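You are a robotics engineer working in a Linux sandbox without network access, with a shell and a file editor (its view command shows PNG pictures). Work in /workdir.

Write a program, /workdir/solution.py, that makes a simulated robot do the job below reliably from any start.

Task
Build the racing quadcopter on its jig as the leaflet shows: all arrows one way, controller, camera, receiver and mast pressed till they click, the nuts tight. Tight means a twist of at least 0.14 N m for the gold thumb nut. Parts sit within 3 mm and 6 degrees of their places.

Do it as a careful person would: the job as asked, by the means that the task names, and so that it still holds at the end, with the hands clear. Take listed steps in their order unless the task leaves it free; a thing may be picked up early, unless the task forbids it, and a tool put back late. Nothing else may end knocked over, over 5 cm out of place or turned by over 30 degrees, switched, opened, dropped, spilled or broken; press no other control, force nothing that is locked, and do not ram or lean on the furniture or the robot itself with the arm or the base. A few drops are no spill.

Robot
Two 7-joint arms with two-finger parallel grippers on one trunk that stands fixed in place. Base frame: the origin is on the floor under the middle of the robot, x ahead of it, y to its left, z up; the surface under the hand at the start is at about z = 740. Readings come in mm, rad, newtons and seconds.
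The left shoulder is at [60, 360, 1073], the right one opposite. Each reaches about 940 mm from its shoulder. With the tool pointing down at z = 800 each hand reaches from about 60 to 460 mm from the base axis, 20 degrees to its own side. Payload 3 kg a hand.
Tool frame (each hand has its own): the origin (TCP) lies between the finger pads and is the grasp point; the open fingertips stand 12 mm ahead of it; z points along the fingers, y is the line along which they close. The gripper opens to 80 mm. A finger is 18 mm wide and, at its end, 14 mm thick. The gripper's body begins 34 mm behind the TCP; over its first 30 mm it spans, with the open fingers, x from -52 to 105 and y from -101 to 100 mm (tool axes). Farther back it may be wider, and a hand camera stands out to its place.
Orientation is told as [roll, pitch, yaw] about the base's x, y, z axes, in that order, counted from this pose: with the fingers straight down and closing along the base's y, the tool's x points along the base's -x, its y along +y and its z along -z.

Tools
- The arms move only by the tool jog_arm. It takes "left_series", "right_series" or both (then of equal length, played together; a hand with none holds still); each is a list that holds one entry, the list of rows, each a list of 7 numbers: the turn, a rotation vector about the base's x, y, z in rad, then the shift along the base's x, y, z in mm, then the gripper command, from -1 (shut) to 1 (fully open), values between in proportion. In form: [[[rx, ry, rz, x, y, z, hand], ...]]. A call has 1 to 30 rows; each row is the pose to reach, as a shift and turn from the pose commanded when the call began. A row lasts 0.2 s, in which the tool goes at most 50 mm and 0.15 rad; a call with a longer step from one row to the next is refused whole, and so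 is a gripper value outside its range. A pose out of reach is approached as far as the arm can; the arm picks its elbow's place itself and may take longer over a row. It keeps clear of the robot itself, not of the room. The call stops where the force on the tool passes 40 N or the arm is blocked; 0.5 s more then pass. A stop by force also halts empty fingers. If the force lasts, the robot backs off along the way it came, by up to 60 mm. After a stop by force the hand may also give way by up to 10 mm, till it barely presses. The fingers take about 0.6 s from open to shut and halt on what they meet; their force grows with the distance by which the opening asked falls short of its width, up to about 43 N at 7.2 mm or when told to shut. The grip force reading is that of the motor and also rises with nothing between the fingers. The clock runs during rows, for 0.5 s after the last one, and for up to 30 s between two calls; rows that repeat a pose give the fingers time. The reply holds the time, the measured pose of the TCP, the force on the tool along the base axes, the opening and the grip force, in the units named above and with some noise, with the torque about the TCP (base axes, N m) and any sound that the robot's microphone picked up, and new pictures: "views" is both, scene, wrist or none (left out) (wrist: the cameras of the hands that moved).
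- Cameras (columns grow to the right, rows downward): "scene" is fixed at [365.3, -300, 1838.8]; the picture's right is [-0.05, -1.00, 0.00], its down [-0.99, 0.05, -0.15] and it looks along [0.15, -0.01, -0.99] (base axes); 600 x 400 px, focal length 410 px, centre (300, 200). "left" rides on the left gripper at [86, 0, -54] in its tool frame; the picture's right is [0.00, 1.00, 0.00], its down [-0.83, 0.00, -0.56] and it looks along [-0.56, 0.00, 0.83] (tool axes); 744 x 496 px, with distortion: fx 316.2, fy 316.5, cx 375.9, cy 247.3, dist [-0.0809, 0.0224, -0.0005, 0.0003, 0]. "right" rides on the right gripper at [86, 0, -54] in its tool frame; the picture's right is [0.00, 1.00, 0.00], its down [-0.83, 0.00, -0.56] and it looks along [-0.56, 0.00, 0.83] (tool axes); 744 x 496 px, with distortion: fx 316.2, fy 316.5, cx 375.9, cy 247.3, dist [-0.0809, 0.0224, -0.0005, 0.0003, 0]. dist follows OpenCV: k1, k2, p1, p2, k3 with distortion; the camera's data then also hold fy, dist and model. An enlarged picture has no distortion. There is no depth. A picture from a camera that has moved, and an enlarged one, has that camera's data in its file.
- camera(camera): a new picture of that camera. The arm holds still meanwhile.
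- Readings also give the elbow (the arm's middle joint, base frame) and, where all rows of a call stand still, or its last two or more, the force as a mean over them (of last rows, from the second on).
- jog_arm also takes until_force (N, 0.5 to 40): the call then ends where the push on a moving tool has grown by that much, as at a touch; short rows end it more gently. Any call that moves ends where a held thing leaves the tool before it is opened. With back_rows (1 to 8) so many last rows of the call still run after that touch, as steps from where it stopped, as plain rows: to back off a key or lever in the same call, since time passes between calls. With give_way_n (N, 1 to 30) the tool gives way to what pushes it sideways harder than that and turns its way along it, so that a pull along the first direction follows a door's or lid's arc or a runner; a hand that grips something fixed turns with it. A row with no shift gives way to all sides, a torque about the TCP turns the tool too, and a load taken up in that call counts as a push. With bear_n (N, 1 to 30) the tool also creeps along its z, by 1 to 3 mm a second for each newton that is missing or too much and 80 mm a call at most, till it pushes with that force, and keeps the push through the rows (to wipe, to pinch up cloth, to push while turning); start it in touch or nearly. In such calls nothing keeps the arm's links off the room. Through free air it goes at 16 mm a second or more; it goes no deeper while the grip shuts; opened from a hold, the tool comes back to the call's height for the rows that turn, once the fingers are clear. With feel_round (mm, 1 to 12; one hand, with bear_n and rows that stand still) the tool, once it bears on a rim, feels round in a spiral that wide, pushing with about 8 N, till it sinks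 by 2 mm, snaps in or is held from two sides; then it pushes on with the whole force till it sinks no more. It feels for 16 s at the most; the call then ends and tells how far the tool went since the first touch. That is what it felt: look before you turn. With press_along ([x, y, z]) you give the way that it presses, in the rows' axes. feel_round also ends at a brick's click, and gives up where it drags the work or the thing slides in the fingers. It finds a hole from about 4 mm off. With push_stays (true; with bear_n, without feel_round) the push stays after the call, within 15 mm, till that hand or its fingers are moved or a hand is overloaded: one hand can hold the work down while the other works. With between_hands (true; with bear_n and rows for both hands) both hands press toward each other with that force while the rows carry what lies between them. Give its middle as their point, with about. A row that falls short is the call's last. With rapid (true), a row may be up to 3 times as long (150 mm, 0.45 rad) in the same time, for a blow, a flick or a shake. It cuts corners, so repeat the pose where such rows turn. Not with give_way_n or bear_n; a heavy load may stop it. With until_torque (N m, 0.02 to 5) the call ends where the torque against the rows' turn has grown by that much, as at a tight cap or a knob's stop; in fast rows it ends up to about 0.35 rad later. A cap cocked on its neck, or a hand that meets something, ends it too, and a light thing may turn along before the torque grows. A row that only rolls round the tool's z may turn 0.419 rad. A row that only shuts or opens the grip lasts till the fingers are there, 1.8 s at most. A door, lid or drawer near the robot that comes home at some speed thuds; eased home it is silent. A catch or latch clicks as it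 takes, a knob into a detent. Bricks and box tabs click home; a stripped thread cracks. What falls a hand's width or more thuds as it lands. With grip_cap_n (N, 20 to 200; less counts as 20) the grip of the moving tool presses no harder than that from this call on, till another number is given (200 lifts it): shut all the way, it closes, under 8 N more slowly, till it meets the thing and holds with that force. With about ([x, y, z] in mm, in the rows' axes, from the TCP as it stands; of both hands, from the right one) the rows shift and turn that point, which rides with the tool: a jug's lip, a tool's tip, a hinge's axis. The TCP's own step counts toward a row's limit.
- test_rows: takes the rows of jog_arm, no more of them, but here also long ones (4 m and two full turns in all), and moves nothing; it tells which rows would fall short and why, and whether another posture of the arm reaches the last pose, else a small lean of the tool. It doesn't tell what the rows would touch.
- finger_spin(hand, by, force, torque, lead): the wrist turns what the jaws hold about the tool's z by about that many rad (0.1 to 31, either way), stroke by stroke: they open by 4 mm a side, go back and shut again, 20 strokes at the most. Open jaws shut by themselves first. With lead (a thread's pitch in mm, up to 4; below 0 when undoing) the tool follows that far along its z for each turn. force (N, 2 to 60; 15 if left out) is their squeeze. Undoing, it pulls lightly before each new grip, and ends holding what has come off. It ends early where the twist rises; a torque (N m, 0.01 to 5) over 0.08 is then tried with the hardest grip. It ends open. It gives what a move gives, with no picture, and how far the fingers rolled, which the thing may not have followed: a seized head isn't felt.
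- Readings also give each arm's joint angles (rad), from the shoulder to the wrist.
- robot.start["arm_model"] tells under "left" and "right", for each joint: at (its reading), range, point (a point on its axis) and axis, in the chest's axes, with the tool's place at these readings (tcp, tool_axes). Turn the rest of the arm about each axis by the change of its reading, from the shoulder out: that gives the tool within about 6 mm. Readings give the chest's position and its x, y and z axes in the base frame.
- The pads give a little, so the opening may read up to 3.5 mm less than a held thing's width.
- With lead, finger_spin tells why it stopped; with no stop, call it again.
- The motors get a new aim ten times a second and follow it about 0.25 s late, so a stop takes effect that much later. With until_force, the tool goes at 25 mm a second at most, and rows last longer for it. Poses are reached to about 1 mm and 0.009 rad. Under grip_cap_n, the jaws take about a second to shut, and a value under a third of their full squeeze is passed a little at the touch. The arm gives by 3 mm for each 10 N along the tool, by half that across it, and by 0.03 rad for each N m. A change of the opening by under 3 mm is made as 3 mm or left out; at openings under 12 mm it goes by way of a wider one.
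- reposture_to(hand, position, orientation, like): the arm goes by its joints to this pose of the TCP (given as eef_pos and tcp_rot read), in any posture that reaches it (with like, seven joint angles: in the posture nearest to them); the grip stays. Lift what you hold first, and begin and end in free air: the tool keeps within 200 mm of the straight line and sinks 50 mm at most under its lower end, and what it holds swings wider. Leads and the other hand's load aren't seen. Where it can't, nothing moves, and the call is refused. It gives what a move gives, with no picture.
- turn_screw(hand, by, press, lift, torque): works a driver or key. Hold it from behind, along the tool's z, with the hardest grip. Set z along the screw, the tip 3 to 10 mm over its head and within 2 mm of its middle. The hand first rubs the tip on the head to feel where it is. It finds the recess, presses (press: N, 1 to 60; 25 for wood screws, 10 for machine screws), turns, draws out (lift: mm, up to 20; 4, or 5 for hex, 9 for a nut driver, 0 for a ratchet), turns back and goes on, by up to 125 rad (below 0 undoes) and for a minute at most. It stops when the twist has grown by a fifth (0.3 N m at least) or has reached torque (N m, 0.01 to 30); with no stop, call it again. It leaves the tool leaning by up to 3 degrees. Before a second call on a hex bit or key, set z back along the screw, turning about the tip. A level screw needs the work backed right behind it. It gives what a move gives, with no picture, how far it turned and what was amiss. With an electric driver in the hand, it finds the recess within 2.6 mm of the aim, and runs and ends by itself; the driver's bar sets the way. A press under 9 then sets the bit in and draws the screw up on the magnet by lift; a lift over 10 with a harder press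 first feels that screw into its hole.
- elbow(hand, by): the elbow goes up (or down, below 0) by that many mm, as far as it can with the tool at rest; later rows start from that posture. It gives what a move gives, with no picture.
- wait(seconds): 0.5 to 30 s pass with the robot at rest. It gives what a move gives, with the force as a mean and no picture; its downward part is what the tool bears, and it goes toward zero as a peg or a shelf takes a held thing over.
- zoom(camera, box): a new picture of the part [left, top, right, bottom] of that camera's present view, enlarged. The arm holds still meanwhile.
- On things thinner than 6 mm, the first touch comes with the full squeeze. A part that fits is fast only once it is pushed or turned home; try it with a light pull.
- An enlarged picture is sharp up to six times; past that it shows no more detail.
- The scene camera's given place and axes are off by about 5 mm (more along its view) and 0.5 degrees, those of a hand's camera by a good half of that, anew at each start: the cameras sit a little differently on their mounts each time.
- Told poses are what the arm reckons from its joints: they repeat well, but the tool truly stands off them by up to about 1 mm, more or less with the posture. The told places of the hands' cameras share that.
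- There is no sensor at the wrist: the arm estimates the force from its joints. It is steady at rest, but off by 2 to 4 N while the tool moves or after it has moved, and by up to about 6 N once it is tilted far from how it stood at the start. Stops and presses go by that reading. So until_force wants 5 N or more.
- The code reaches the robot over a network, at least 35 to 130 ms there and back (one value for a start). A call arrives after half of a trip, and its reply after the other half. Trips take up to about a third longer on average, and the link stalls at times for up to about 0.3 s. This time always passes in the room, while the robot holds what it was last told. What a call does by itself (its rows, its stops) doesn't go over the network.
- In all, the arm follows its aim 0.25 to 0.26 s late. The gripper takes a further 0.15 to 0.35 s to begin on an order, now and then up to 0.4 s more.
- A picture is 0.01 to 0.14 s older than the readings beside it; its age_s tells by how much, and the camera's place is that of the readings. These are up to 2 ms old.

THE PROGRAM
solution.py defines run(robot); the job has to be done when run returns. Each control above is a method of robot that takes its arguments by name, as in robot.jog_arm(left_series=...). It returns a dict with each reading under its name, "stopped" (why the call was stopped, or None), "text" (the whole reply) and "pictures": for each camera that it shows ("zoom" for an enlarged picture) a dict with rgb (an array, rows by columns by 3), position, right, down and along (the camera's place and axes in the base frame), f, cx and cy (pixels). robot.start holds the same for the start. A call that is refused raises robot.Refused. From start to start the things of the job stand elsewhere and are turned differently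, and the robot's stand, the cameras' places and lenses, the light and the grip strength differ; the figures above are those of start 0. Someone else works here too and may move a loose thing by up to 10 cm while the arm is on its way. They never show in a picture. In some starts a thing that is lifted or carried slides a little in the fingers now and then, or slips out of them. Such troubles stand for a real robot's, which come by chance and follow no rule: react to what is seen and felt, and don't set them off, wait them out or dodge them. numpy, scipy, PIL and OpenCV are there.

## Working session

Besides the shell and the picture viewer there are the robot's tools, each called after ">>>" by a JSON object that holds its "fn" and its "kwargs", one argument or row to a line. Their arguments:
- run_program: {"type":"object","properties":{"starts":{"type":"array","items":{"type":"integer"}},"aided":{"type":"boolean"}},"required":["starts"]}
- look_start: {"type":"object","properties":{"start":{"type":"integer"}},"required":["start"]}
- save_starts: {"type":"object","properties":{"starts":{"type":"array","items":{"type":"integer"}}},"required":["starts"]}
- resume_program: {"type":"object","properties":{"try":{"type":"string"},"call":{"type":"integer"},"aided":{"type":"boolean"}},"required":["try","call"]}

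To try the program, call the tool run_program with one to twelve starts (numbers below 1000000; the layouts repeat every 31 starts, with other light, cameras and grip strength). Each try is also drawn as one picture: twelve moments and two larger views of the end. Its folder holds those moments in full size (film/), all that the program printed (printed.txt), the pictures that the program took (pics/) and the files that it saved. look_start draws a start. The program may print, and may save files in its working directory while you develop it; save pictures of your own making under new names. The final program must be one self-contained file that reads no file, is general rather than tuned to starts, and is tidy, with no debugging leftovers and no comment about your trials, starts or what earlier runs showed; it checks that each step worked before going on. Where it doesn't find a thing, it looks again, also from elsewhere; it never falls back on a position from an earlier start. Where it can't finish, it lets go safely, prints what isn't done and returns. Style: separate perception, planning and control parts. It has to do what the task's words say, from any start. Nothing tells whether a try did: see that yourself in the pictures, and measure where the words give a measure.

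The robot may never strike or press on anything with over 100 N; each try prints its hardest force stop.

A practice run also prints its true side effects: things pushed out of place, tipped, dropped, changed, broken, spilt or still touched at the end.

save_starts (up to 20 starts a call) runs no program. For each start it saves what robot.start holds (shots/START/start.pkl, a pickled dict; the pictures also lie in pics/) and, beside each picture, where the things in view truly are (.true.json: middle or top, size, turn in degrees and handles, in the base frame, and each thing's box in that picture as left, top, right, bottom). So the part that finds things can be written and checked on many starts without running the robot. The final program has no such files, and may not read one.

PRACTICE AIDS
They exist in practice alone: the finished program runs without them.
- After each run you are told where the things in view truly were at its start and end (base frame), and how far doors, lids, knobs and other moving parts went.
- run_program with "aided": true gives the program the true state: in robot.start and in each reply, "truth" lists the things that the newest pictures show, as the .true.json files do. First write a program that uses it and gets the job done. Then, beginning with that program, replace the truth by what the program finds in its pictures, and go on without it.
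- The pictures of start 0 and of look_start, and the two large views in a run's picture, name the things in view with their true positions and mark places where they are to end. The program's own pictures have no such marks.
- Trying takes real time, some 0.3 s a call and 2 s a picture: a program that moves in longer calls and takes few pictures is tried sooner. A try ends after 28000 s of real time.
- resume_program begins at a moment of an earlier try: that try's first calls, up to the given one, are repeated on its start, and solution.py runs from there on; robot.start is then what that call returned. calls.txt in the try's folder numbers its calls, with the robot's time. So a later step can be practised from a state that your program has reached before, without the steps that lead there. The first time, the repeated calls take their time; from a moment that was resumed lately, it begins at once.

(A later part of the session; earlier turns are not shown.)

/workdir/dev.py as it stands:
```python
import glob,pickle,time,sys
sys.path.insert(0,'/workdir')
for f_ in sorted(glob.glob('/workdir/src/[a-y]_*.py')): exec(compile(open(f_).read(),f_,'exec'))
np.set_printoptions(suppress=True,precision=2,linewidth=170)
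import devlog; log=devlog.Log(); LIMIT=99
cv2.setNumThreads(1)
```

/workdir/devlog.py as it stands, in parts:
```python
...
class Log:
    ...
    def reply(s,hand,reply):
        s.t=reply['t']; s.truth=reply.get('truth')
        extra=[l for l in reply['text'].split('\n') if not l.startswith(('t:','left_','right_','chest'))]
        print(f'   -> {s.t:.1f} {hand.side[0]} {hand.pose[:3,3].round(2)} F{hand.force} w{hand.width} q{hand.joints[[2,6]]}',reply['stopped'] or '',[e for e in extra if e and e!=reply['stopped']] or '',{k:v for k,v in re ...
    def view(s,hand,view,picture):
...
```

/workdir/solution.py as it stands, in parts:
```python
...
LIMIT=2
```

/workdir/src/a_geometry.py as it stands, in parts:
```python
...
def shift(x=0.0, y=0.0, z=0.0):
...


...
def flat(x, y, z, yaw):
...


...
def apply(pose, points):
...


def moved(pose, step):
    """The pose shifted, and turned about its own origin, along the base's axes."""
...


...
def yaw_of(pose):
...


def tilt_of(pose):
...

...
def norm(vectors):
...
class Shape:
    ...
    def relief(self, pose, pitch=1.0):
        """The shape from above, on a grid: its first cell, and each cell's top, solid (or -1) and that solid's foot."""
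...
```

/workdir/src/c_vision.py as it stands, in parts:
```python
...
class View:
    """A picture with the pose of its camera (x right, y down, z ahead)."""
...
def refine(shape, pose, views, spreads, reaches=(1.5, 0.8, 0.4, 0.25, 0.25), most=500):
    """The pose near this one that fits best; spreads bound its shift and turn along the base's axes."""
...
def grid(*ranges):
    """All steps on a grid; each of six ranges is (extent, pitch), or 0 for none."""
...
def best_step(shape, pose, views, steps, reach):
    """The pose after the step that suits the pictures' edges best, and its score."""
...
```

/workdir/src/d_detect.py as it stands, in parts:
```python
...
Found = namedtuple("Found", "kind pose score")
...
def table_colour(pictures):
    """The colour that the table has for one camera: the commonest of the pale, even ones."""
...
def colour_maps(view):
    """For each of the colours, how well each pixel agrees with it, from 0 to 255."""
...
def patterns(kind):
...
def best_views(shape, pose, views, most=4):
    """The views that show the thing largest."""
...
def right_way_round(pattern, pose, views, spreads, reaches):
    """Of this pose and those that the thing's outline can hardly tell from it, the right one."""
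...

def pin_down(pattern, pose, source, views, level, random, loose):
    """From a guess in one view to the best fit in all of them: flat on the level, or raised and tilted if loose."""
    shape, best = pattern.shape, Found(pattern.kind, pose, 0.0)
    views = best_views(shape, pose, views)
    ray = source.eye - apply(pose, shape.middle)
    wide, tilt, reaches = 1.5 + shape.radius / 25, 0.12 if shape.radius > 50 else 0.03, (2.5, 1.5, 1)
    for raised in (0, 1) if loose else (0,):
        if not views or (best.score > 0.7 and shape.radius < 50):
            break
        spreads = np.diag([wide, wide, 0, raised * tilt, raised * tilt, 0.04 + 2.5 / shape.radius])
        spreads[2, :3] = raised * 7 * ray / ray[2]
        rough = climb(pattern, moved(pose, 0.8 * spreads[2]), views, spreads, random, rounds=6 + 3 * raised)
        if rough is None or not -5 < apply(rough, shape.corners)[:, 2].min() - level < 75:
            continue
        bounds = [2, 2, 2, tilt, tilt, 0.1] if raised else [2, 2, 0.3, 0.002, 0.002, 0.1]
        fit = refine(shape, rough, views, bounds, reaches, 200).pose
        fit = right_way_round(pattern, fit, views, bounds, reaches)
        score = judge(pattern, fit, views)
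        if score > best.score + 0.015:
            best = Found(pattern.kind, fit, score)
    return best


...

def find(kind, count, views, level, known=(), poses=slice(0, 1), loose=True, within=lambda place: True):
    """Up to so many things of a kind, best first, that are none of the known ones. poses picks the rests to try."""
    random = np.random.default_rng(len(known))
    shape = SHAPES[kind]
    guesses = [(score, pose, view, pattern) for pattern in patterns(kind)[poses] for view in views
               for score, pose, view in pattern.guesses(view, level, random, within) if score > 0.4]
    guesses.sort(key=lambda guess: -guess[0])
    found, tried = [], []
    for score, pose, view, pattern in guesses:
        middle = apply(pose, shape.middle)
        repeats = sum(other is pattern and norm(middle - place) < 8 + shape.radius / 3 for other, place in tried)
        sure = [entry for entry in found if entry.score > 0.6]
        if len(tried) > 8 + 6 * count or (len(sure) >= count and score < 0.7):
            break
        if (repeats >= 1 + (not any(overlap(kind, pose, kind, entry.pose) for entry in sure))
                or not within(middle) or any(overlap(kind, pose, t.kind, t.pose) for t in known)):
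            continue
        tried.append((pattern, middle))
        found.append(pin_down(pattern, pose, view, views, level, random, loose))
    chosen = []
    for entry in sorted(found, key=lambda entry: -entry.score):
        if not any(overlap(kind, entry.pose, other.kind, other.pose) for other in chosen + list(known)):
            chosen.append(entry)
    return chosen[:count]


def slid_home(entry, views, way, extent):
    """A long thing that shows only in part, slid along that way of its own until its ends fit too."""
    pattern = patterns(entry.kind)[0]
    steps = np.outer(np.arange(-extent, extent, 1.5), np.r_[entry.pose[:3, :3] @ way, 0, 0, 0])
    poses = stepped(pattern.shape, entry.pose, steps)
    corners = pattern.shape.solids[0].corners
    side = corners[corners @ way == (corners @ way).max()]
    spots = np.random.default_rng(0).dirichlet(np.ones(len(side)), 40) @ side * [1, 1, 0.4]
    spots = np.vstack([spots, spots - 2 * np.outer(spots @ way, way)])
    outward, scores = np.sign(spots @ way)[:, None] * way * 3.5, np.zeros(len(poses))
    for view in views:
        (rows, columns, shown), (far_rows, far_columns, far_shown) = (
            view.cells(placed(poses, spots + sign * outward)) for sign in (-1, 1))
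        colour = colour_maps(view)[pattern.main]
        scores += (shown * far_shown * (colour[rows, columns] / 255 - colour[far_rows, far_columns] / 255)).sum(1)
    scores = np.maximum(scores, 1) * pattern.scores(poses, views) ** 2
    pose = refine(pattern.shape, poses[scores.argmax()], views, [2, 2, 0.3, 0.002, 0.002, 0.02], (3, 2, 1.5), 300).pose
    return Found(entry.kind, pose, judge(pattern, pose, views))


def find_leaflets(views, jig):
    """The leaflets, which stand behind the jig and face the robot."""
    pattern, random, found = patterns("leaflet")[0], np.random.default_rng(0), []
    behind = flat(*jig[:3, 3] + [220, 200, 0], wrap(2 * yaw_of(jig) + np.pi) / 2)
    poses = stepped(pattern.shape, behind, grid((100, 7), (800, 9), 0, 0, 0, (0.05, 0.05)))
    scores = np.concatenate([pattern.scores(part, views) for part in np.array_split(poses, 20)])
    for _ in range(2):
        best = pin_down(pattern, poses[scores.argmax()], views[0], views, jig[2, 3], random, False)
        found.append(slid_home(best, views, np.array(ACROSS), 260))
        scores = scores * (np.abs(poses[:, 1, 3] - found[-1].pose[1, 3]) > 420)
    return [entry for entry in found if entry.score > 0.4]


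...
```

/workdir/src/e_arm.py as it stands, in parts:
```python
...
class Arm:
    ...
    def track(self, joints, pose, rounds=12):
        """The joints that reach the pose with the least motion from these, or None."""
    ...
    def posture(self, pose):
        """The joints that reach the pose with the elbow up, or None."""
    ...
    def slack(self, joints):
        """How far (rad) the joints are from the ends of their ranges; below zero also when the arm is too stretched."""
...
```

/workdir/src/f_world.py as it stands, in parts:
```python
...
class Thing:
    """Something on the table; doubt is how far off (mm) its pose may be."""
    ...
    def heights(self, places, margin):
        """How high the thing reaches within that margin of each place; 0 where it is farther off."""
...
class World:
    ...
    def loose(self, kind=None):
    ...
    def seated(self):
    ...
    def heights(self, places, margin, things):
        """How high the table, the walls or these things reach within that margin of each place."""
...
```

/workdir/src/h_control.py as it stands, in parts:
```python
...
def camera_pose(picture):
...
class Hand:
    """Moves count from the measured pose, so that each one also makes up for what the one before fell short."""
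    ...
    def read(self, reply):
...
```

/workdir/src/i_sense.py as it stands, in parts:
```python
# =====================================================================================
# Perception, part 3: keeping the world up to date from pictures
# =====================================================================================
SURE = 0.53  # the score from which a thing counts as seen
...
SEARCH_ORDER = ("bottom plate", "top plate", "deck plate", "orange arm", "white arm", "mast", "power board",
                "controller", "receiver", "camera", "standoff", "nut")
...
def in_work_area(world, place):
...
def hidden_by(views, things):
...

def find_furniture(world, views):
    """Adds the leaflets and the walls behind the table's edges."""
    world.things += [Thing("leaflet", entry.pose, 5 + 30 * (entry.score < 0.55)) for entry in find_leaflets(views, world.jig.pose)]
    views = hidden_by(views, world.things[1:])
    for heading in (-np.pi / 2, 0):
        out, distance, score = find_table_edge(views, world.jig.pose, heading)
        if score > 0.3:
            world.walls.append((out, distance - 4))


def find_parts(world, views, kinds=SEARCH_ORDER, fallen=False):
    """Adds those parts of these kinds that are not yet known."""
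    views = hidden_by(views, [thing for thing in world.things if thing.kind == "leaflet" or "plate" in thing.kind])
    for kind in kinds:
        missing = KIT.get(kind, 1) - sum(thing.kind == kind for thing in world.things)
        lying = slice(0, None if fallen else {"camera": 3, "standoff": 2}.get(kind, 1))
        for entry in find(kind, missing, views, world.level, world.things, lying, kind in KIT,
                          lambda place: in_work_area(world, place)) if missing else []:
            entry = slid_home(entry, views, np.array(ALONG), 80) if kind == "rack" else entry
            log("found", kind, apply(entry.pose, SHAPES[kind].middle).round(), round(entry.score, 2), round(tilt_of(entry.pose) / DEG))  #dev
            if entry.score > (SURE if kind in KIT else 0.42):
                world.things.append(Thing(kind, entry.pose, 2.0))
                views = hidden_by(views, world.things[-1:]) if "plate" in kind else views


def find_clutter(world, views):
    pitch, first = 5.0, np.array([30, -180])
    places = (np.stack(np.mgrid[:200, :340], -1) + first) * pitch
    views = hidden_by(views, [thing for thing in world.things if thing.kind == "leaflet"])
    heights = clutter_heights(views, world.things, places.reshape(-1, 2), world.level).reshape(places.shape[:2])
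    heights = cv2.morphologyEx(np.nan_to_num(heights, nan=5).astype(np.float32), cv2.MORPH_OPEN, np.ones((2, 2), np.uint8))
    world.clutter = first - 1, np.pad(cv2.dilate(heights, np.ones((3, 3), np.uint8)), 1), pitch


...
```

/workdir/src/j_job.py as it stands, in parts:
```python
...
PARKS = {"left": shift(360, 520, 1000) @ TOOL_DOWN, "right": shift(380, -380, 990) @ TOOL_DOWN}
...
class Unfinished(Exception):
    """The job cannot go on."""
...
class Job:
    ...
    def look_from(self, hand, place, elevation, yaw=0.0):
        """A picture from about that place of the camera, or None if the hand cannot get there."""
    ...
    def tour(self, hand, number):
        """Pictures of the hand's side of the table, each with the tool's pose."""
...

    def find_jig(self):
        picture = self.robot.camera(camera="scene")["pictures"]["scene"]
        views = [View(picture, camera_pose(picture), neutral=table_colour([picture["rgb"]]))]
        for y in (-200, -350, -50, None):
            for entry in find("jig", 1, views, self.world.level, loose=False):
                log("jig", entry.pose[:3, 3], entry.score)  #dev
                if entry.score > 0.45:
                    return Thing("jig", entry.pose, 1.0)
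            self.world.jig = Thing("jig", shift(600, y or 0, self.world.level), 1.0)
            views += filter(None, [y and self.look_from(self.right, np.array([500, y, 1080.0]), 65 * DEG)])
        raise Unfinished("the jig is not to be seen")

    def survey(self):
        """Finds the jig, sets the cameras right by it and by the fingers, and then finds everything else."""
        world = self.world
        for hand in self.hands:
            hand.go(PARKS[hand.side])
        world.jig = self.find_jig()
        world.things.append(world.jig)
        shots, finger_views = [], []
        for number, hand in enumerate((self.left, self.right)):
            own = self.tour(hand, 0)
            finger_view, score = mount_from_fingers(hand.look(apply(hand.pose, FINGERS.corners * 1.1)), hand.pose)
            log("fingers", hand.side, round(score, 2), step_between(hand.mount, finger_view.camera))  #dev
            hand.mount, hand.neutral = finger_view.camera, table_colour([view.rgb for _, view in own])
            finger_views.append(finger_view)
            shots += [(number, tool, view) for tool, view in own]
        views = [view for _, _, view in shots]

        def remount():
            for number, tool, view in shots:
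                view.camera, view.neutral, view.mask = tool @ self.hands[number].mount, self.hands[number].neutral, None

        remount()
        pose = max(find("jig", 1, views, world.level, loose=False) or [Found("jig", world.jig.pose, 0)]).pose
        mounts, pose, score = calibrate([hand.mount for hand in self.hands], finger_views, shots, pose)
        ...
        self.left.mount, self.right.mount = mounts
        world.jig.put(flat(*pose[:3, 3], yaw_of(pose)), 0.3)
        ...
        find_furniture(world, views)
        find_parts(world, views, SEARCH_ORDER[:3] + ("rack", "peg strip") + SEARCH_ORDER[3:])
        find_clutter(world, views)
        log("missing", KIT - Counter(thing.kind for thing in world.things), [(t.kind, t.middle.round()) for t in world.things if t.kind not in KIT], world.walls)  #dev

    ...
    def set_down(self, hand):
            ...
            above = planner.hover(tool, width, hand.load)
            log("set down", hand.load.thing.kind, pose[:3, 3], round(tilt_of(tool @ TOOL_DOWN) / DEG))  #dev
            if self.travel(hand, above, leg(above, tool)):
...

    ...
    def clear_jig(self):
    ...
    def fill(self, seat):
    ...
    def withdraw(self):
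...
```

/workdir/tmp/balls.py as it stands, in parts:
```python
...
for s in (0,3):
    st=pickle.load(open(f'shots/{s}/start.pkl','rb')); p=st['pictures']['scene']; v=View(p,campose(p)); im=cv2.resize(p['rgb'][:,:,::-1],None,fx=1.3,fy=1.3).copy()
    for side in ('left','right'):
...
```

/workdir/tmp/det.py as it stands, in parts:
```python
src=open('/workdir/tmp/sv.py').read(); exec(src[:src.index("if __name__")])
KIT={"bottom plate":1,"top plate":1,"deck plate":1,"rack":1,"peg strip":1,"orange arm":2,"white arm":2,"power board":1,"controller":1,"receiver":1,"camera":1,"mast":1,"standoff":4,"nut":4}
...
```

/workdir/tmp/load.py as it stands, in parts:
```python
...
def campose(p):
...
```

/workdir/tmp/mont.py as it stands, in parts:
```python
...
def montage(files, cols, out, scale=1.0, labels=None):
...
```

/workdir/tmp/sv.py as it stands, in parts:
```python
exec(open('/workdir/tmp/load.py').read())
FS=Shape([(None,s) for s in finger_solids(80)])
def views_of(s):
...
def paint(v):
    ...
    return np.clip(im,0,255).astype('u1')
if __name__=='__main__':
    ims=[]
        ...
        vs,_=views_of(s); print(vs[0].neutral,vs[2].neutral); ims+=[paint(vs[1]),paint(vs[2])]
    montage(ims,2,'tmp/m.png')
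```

```bash
cd /workdir && cat > tmp/jig.py <<'EOF'
src=open('/workdir/tmp/sv.py').read(); exec(src[:src.index("if __name__")])
ims=[]
for r in ('010_start32','010_start34'):
    f=sorted(glob.glob(f'runs/{r}/pics/*scene.png'))[-1]; p=json.load(open(f[:-4]+'.json')) if os.path.exists(f[:-4]+'.json') else None
    q=pickle.load(open('shots/1/start.pkl','rb'))['pictures']['scene']; print(p)
    q=dict(q); q['rgb']=cv2.imread(f)[:,:,::-1]; v=View(q,campose(q),neutral=table_colour([q['rgb']])); print(v.neutral)
    ims+=[q['rgb'][:,:,::-1],paint(v)]
montage(ims,2,'tmp/m.png')
EOF
python3 tmp/jig.py
```

```text
{'position': [304.3, -24.1, 1835.9], 'right': [-0.1018, -0.9948, 0.0], 'down': [-0.9499, 0.0972, -0.2972], 'along': [0.2957, -0.0303, -0.9548], 'f': 545.6, 'cx': 300.0, 'cy': 200.0, 'age_s': 0.085}
[114. 112. 110.]
{'position': [339.7, -7.6, 1866.9], 'right': [-0.2781, -0.9605, 0.0], 'down': [-0.9229, 0.2672, -0.2772], 'along': [0.2663, -0.0771, -0.9608], 'f': 466.1, 'cx': 300.0, 'cy': 200.0, 'age_s': 0.115}
[106. 106. 103.]
```

View /workdir/tmp/m.png

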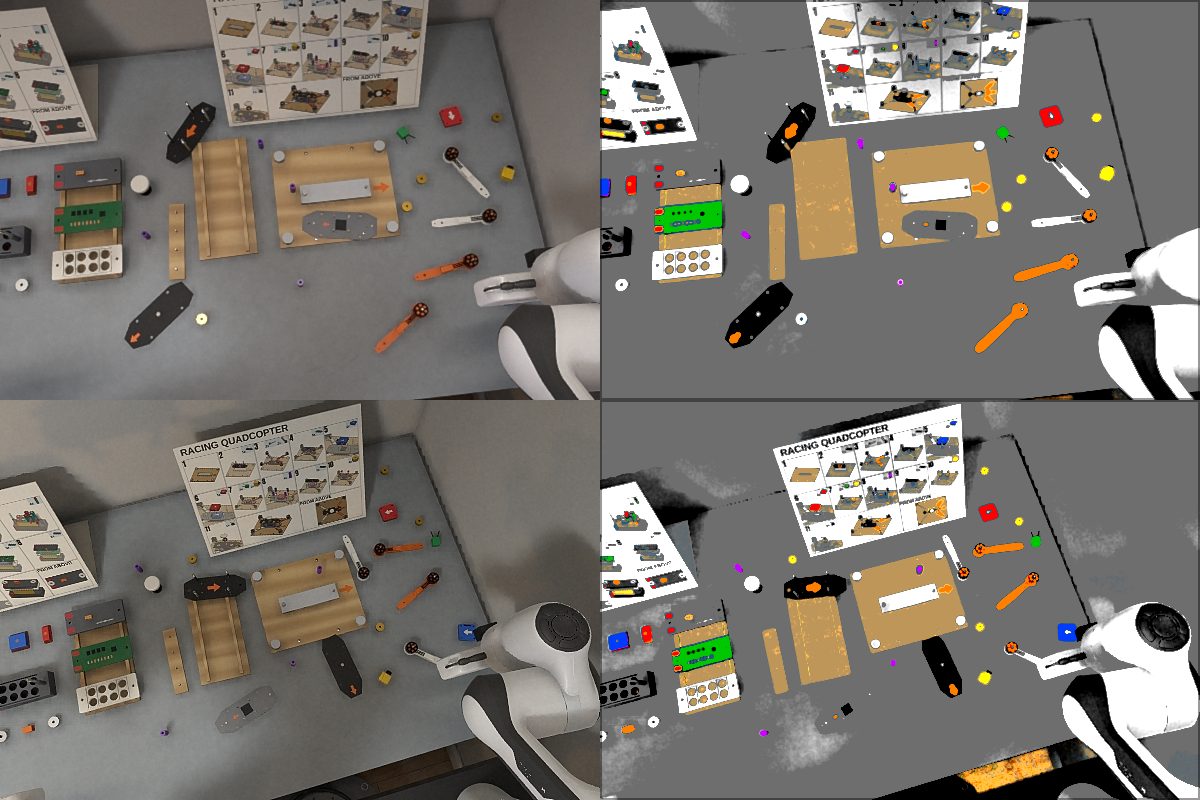

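```bash
cd /workdir && python3 - <<'EOF'
s=open('src/d_detect.py').read()
a=s.index('def slid_home(')
s=s[:a]+'''def find_wooden(kind, views, level, centre, known=()):
    """A wooden fixture within some 500 mm of the centre: its outline is laid over a plan of where wood shows."""
    shape, pattern, pitch = SHAPES[kind], patterns(kind)[0], 4.0
    places = np.stack(np.mgrid[-450:450:pitch, -600:600:pitch], -1) + centre[:2]
    total, count = np.zeros((2,) + places.shape[:2], np.float32)
    for view in views:
        rows, columns, shown = view.cells(np.dstack([places, np.full(places.shape[:2], level + 6)]))
        total += shown * colour_maps(view)[pattern.main, rows, columns] / 255
        count += shown
    plan = (2 * total - count) / np.maximum(count, 1)
    for thing in known:
        plan[thing.heights(places, 0) > 0] = -0.5
    half = int(shape.radius / pitch) + 5
    first, _, owner, _ = shape.relief(shift(half * pitch, half * pitch), pitch)
    wood, body = np.zeros((2, 2 * half + 1, 2 * half + 1), np.float32)
    for layer, cells in ((wood, np.array(shape.colours + [None])[owner] == "wood"), (body, owner >= 0)):
        layer[tuple((np.argwhere(cells) + first).T)] = 1
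    ring = cv2.dilate(body, np.ones((7, 7), np.uint8)) - wood
    stencil, peaks = 0.6 * wood / wood.sum() - 0.4 * ring / ring.sum(), []
    for yaw in np.arange(0, 180, 2.0):
        turned = cv2.warpAffine(stencil, cv2.getRotationMatrix2D((half, half), yaw, 1), stencil.shape)
        match = cv2.filter2D(plan, -1, turned, borderType=cv2.BORDER_CONSTANT)
        peaks.append((match.max(), *places[np.unravel_index(match.argmax(), match.shape)], yaw * DEG))
    _, x, y, yaw = max(peaks)
    pose, bounds = flat(x, y, level, yaw), [2, 2, 0.3, 0.002, 0.002, 0.02]
    views = best_views(shape, pose, views)
    if not views:
        return Found(kind, pose, 0.0)
    pose = best_step(shape, pose, views, grid((8, 2), (8, 2), 0, 0, 0, (0.05, 0.0125)), 1.5)[0]
    pose = right_way_round(pattern, refine(shape, pose, views, bounds, (3, 2, 1.5), 300).pose, views, bounds, (2, 1.5))
    return Found(kind, pose, max(peaks)[0])


'''+s[a:]
open('src/d_detect.py','w').write(s)
EOF
cat > tmp/jig.py <<'EOF'
src=open('/workdir/tmp/sv.py').read(); exec(src[:src.index("if __name__")])
def show(f): return f"{f.pose[:2,3].round()} {yaw_of(f.pose)/DEG:.0f} {f.score:.2f}"
t=time.time()
for s in range(31):
    q=pickle.load(open(f'shots/{s}/start.pkl','rb'))['pictures']['scene']; v=View(q,campose(q),neutral=table_colour([q['rgb']]))
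    print(s,show(find_wooden('jig',[v],740,np.array([600,-150]))),end=' | ')
print(time.time()-t)
for s in (33,40,41,42,47,49,51,61):
    vs,_=views_of(s); j=find_wooden('jig',vs,740,np.array([600,-150])); K=[Thing('jig',j.pose,0)]; print(s,show(j),end=' ')
    for k in ('rack','peg strip'):
        f=find_wooden(k,vs,740,j.pose[:3,3]-[0,150,0],K); K.append(Thing(k,f.pose,0)); print('|',show(f),end=' ')
    print()
EOF
python3 tmp/jig.py
```

```text
0 [ 662. -320.] -90 0.83 | 1 [ 637. -110.] -90 0.42 | 2 [ 649. -221.] -90 0.87 | 3 [ 649. -112.] -90 0.84 | 4 [ 659. -121.] -90 0.83 | 5 [ 656. -116.] -90 0.65 | 6 [ 646. -120.] -90 0.75 | 7 [ 650. -114.] -90 0.87 | 8 [ 659. -108.] -90 0.58 | 9 [ 661. -225.] 90 0.58 | 10 [ 661. -111.] -90 0.76 | 11 [ 655. -230.] -90 0.85 | 12 [ 651. -222.] -90 0.67 | 13 [ 644. -122.] -90 0.86 | 14 [ 646. -123.] -90 0.50 | 15 [ 644. -126.] -90 0.63 | 16 [ 647. -122.] -90 0.87 | 17 [ 656. -138.] -90 0.60 | 18 [ 649. -163.] -90 0.67 | 19 [ 652. -171.] -90 0.84 | 20 [ 658. -337.] -90 0.85 | 21 [ 656. -213.] -90 0.40 | 22 [ 710. -277.] -90 0.87 | 23 [ 661. -216.] -90 0.85 | 24 [ 704. -165.] -90 0.32 | 25 [ 664. -125.] -90 0.62 | 26 [ 644. -124.] -90 0.83 | 27 [ 644. -164.] -90 0.86 | 28 [ 664. -110.] -90 0.81 | 29 [ 642. -128.] -90 0.40 | 30 [ 654. -117.] -90 0.68 | 10.219430923461914
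33 [ 651. -220.] -90 0.84 | [651.  14.] -0 0.36 | [590. 131.] 0 0.90 
40 [ 649. -220.] -90 0.85 | [603.  68.] 83 0.30 | [715.  14.] 88 0.53 
41 [ 650. -122.] -90 0.85 | [592.  98.] -1 0.67 | [651. 248.] 155 0.72 
42 [ 650. -221.] -90 0.85 | [648.  26.] 2 0.72 | [585. 141.] 2 0.83 
47 [ 650. -120.] -90 0.84 | [619.  99.] 1 0.36 | [590. 232.] -0 0.88 
49 [ 650. -171.] -90 0.85 | [650.  63.] -0 0.50 | [590. 180.] -0 0.84 
51 [ 651. -320.] -90 0.84 | [649. -85.] 1 0.52 | [591.  32.] 0 0.66 
61 [ 648. -120.] -90 0.82 | [655.  96.] 176 0.47 | [593. 219.] 8 0.52 
```

```bash
cd /workdir && python3 - <<'EOF'
s=open('src/i_sense.py').read()
a=s.index('def find_parts('); b=s.index('def find_clutter(')
s=s[:a]+'''def find_holders(world, views):
    """Adds the rack and the peg strip, which stand beside the jig."""
    views = hidden_by(views, [thing for thing in world.things if thing is not world.jig])
    for kind in ("rack", "peg strip"):
        fixtures = [thing for thing in world.things if thing.kind in ("jig", "rack")]
        entry = find_wooden(kind, views, world.level, world.jig.middle - [0, 110, 0], fixtures)
        log("found", kind, entry.pose[:2, 3].round(), round(yaw_of(entry.pose) / DEG), round(entry.score, 2))  #dev
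        if entry.score > 0.25:
            world.things.append(Thing(kind, entry.pose, 2.0))


def find_parts(world, views, kinds, fallen=False):
    """Adds those parts of these kinds that are not yet known."""
    views = hidden_by(views, [thing for thing in world.things if thing.kind == "leaflet" or "plate" in thing.kind])
    for kind in kinds:
        missing = KIT[kind] - sum(thing.kind == kind for thing in world.things)
        lying = slice(0, None if fallen else {"camera": 3, "standoff": 2}.get(kind, 1))
        for entry in find(kind, missing, views, world.level, world.things, lying,
                          lambda place: in_work_area(world, place)) if missing else []:
            log("found", kind, apply(entry.pose, SHAPES[kind].middle).round(), round(entry.score, 2), round(tilt_of(entry.pose) / DEG))  #dev
            if entry.score > SURE:
                world.things.append(Thing(kind, entry.pose, 2.0))
                views = hidden_by(views, world.things[-1:]) if "plate" in kind else views


def find_everything(world, views):
    find_furniture(world, views)
    find_parts(world, views, SEARCH_ORDER[:3])
    find_holders(world, views)
    find_parts(world, views, SEARCH_ORDER[3:])
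    find_clutter(world, views)


'''+s[b:]
open('src/i_sense.py','w').write(s)
s=open('src/d_detect.py').read()
s=s.replace("def pin_down(pattern, pose, source, views, level, random, loose):","def pin_down(pattern, pose, source, views, level, random, loose=True):")
s=s.replace("poses=slice(0, 1), loose=True, within=lambda place: True):","poses=slice(0, 1), within=lambda place: True):").replace("pin_down(pattern, pose, view, views, level, random, loose))","pin_down(pattern, pose, view, views, level, random))")
s=s.replace("        found.append(slid_home(best, views, np.array(ACROSS), 260))","        found.append(max(best, slid_home(best, views, np.array(ACROSS), 260), key=lambda entry: entry.score))")
open('src/d_detect.py','w').write(s)
s=open('src/j_job.py').read()
a=s.index('    def find_jig('); b=s.index('    def survey(')
s=s[:a]+'''    def find_jig(self):
        picture = self.robot.camera(camera="scene")["pictures"]["scene"]
        views = [View(picture, camera_pose(picture), neutral=table_colour([picture["rgb"]]))]
        for y in (-200, -350, -50, None):
            entry = find_wooden("jig", views, self.world.level, self.right.arm.shoulder + [550, 200, 0])
            log("jig", entry.pose[:3, 3], entry.score)  #dev
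            self.world.jig = Thing("jig", entry.pose, 1.0)
            if entry.score > 0.6:
                return
            views += filter(None, [y and self.look_from(self.right, np.array([500, y, 1080.0]), 65 * DEG)])
        raise Unfinished("the jig is not to be seen")

'''+s[b:]
s=s.replace("        world.jig = self.find_jig()\n","        self.find_jig()\n")
s=s.replace('''max(find("jig", 1, views, world.level, loose=False) or [Found("jig", world.jig.pose, 0)]).pose''','''find_wooden("jig", views, world.level, world.jig.middle).pose''')
a=s.index("        find_furniture(world, views)"); b=s.index('        log("missing"')
s=s[:a]+"        find_everything(world, views)\n        log.dump(world)  #dev\n"+s[b:]
open('src/j_job.py','w').write(s)
s=open('devlog.py').read()
s=s.replace("if k not in('stopped',","if 'allow' not in k and 'left_mean' not in k and k not in('stopped',")
s+='''    def dump(s,w):
        pickle.dump(dict(things=[(t.kind,t.pose,t.doubt) for t in w.things],level=w.level,walls=w.walls,clutter=w.clutter,truth=s.truth),open('world.pkl','wb'))
'''
s=s.replace("if not l.startswith(('t:','left_','right_','chest'))]","if not l.startswith(('t:','left_','right_','chest')) and 'joints allow' not in l]")
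open('devlog.py','w').write(s)
EOF
mkdir -p worlds && cat > tmp/mkworld.py <<'EOF'
src=open('/workdir/tmp/sv.py').read(); exec(src[:src.index("if __name__")])
for s in map(int,sys.argv[1:]):
    vs,truth=views_of(s); w=World(740.); w.jig=Thing('jig',find_wooden('jig',vs,740,np.array([600,-150])).pose,.3); w.things.append(w.jig)
    find_everything(w,vs); print(s,KIT-Counter(t.kind for t in w.things),[(t.kind,t.middle[:2].round().tolist(),round(yaw_of(t.pose)/DEG)) for t in w.things if t.kind not in KIT])
    pickle.dump(dict(things=[(t.kind,t.pose,t.doubt) for t in w.things],level=w.level,walls=w.walls,clutter=w.clutter),open(f'worlds/{s%31}.pkl','wb'))
EOF
(python3 tmp/mkworld.py 33 40 41 42 & python3 tmp/mkworld.py 47 49 51 61; wait)
cat > tmp/mock.py <<'EOF'
"""kinematic stand-in for the robot: python3 tmp/mock.py [-v] layouts"""
exec(open('/workdir/tmp/load.py').read())
V='-v' in sys.argv
class L:
    t=0; notes=[]
    def __call__(s,*a):
        if a[0]=='take': s.notes.append(f"{a[1]}:{a[2][0]}{'' if a[3]=='direct' else '>'}"+(f"/{a[7]}" if a[7]>8 else '')) if a[3]!='direct' or a[7]>8 else 0
        if V and a[0] in('take','set down'): print(*a)
    def say(s,*a): print('   !',*a)
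    def __getattr__(s,k): return lambda *a:None
log=L(); LIMIT=99
def jog(h,steps,**o):
    p0=h.pose
    for st in steps:
        q=h.arm.track(h.joints,moved(p0,np.array(st)),30)
        if q is None or h.arm.slack(q)<-0.3: print('   ! IK fail',h.side,moved(p0,np.array(st))[:3,3]); break
        h.joints=q; h.pose=moved(p0,np.array(st))
    log.t+=.2*len(steps)+.6; h.width=h.opening if h.opening else h.expect; h.stopped=None
def use(h,tool,**a):
    if tool=='elbow':
        q=h.arm.posture(h.pose)
        if q is not None: q[6]+=2*np.pi*round((h.joints[6]-q[6])/2/np.pi); h.joints=q
    h.stopped='x'; h.text=''
Hand.jog=jog; Hand.use=use; Hand.look=lambda h,a=None:None
_c=centred
def centred(load,grasp):
    for h in J.hands: h.expect=grasp.pinch.width-1.5
    return _c(load,grasp)
def inspect(s,h,t):
    t.put(t.pose,.4)
    for o in s.world.loose():
        if o.doubt>1 and norm(o.middle-t.middle)<45: o.put(o.pose,.8)
    return True
Job.inspect=inspect; Job.check_load=lambda s,h,v=None:True
def search(s,kind,near=None): raise Unfinished('search '+kind)
Job.search=search
class FV:
    def behind(s,b): return s
Hand.look=lambda h,a=None:FV(); build_fit=lambda w,v:Fit(w.jig.pose,1,0)
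def setup(n):
    global J
    class R: start=pickle.load(open(f'shots/{n}/start.pkl','rb'))
    J=Job(R); d=pickle.load(open(f'worlds/{n}.pkl','rb')); w=J.world
    w.things=[Thing(*t) for t in d['things']]; w.jig=w.things[0]; w.level,w.walls,w.clutter=d['level'],d['walls'],d['clutter']
    for h in J.hands: h.go(PARKS[h.side])
    return J
if __name__=='__main__':
  for n in [int(a) for a in sys.argv[1:] if a!='-v']:
    setup(n); t0=time.time(); log.t=0; log.notes=[]; print('==',n)
    try:
        J.clear_jig()
        for seat in SEATS: J.fill(seat)
        J.withdraw()
    except Unfinished as e: print('   FAILED',e,len(J.world.seated()))
    print('  ',' '.join(log.notes),f'sim {log.t:.0f} cpu {time.time()-t0:.0f}')
EOF
timeout 500 python3 tmp/mock.py -v 2
```

```text
33 Counter() [('jig', [651.0, -220.0], -90), ('leaflet', [914.0, -220.0], 0), ('rack', [651.0, 14.0], 0), ('peg strip', [589.0, 131.0], 0)]
40 Counter({'nut': 1}) [('jig', [649.0, -220.0], -90), ('leaflet', [913.0, -220.0], -1), ('leaflet', [912.0, 491.0], 0), ('rack', [664.0, -3.0], 178), ('peg strip', [589.0, 132.0], 0)]
41 Counter() [('jig', [650.0, -122.0], -90), ('leaflet', [912.0, 696.0], 0), ('leaflet', [912.0, -122.0], 0), ('rack', [592.0, 98.0], -1), ('peg strip', [651.0, 248.0], 155)]
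42 Counter({'power board': 1}) [('jig', [650.0, -221.0], -90), ('leaflet', [912.0, 489.0], 0), ('leaflet', [887.0, -240.0], -1), ('rack', [648.0, 26.0], 2), ('peg strip', [585.0, 141.0], 2)]
47 Counter() [('jig', [650.0, -120.0], -90), ('leaflet', [913.0, 588.0], 0), ('leaflet', [912.0, -121.0], 0), ('rack', [646.0, 100.0], 1), ('peg strip', [590.0, 232.0], 0)]
49 Counter() [('jig', [650.0, -171.0], -90), ('leaflet', [913.0, 537.0], 0), ('leaflet', [912.0, -171.0], 0), ('rack', [650.0, 63.0], 0), ('peg strip', [590.0, 180.0], 0)]
51 Counter() [('jig', [651.0, -320.0], -90), ('leaflet', [911.0, 390.0], 0), ('leaflet', [900.0, -379.0], -2), ('rack', [651.0, -85.0], 0), ('peg strip', [589.0, 31.0], 0)]
61 Counter() [('jig', [648.0, -120.0], -90), ('leaflet', [909.0, 588.0], 0), ('leaflet', [904.0, -99.0], 0), ('rack', [655.0, 96.0], 176), ('peg strip', [593.0, 219.0], 8)]
== 2
take bottom plate left relay (-9, 0, 1.5) 0.4 [744.93  28.34 767.43] 0 -90
set down bottom plate [436.32 207.49 740.  ] 0
take bottom plate right direct (0, 0, 1.5) 1.85 [436.32 207.49 752.3 ] 0 90
take orange arm right direct (46, 0, 2.5) 0.24 [ 426.87 -170.52  752.3 ] 0 109
take orange arm right direct (46, 0, 2.5) 0.23 [ 497.67 -456.69  752.3 ] 0 -86
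take white arm right direct (46, 0, 2.5) 0.24 [ 557.33 -448.74  752.3 ] 0 -91
take white arm right direct (46, 0, 2.5) 0.24 [ 746.61 -484.03  752.3 ] 0 93
take deck plate right relay (15.25, 0, 14) 2.5 [503.08  83.02 770.01] 15 0
set down deck plate [ 508.82 -474.99  740.  ] 0
take deck plate right direct (0, 0, 1.5) 0.35 [ 508.82 -474.99  752.3 ] 0 0
   ! blocked power board [ 918. -491.  745.] None
   ! lost power board [ 918. -491.  745.]
   FAILED search power board 6
   bottom plate:l> deck plate:r>/15 sim 215 cpu 7
```

```bash
cd /workdir && cat > solution.py <<'EOF'
exec(open('/workdir/dev.py').read())
def run(robot):
    job=Job(robot)
    pickle.dump(robot.start,open('start.pkl','wb'))
    job.survey()
    pickle.dump(dict(mounts={h.side:h.mount for h in job.hands},neutral={h.side:h.neutral for h in job.hands}),open('cal.pkl','wb'))
    for h in job.hands[::-1]: job.tour(h,1)
EOF
python3 - <<'EOF'
s=open('/workdir/src/j_job.py').read()
s=s.replace('''        for y in (-200, -350, -50, None):''','''        pickle.dump(picture, open("scene.pkl", "wb"))  #dev
        for y in (-200, -350, -50, None):''')
open('/workdir/src/j_job.py','w').write(s)
EOF
free -m
```

```text
               total        used        free      shared  buff/cache   available
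Mem:            3984         310        3423          13         470        3674
Swap:              0           0           0
```

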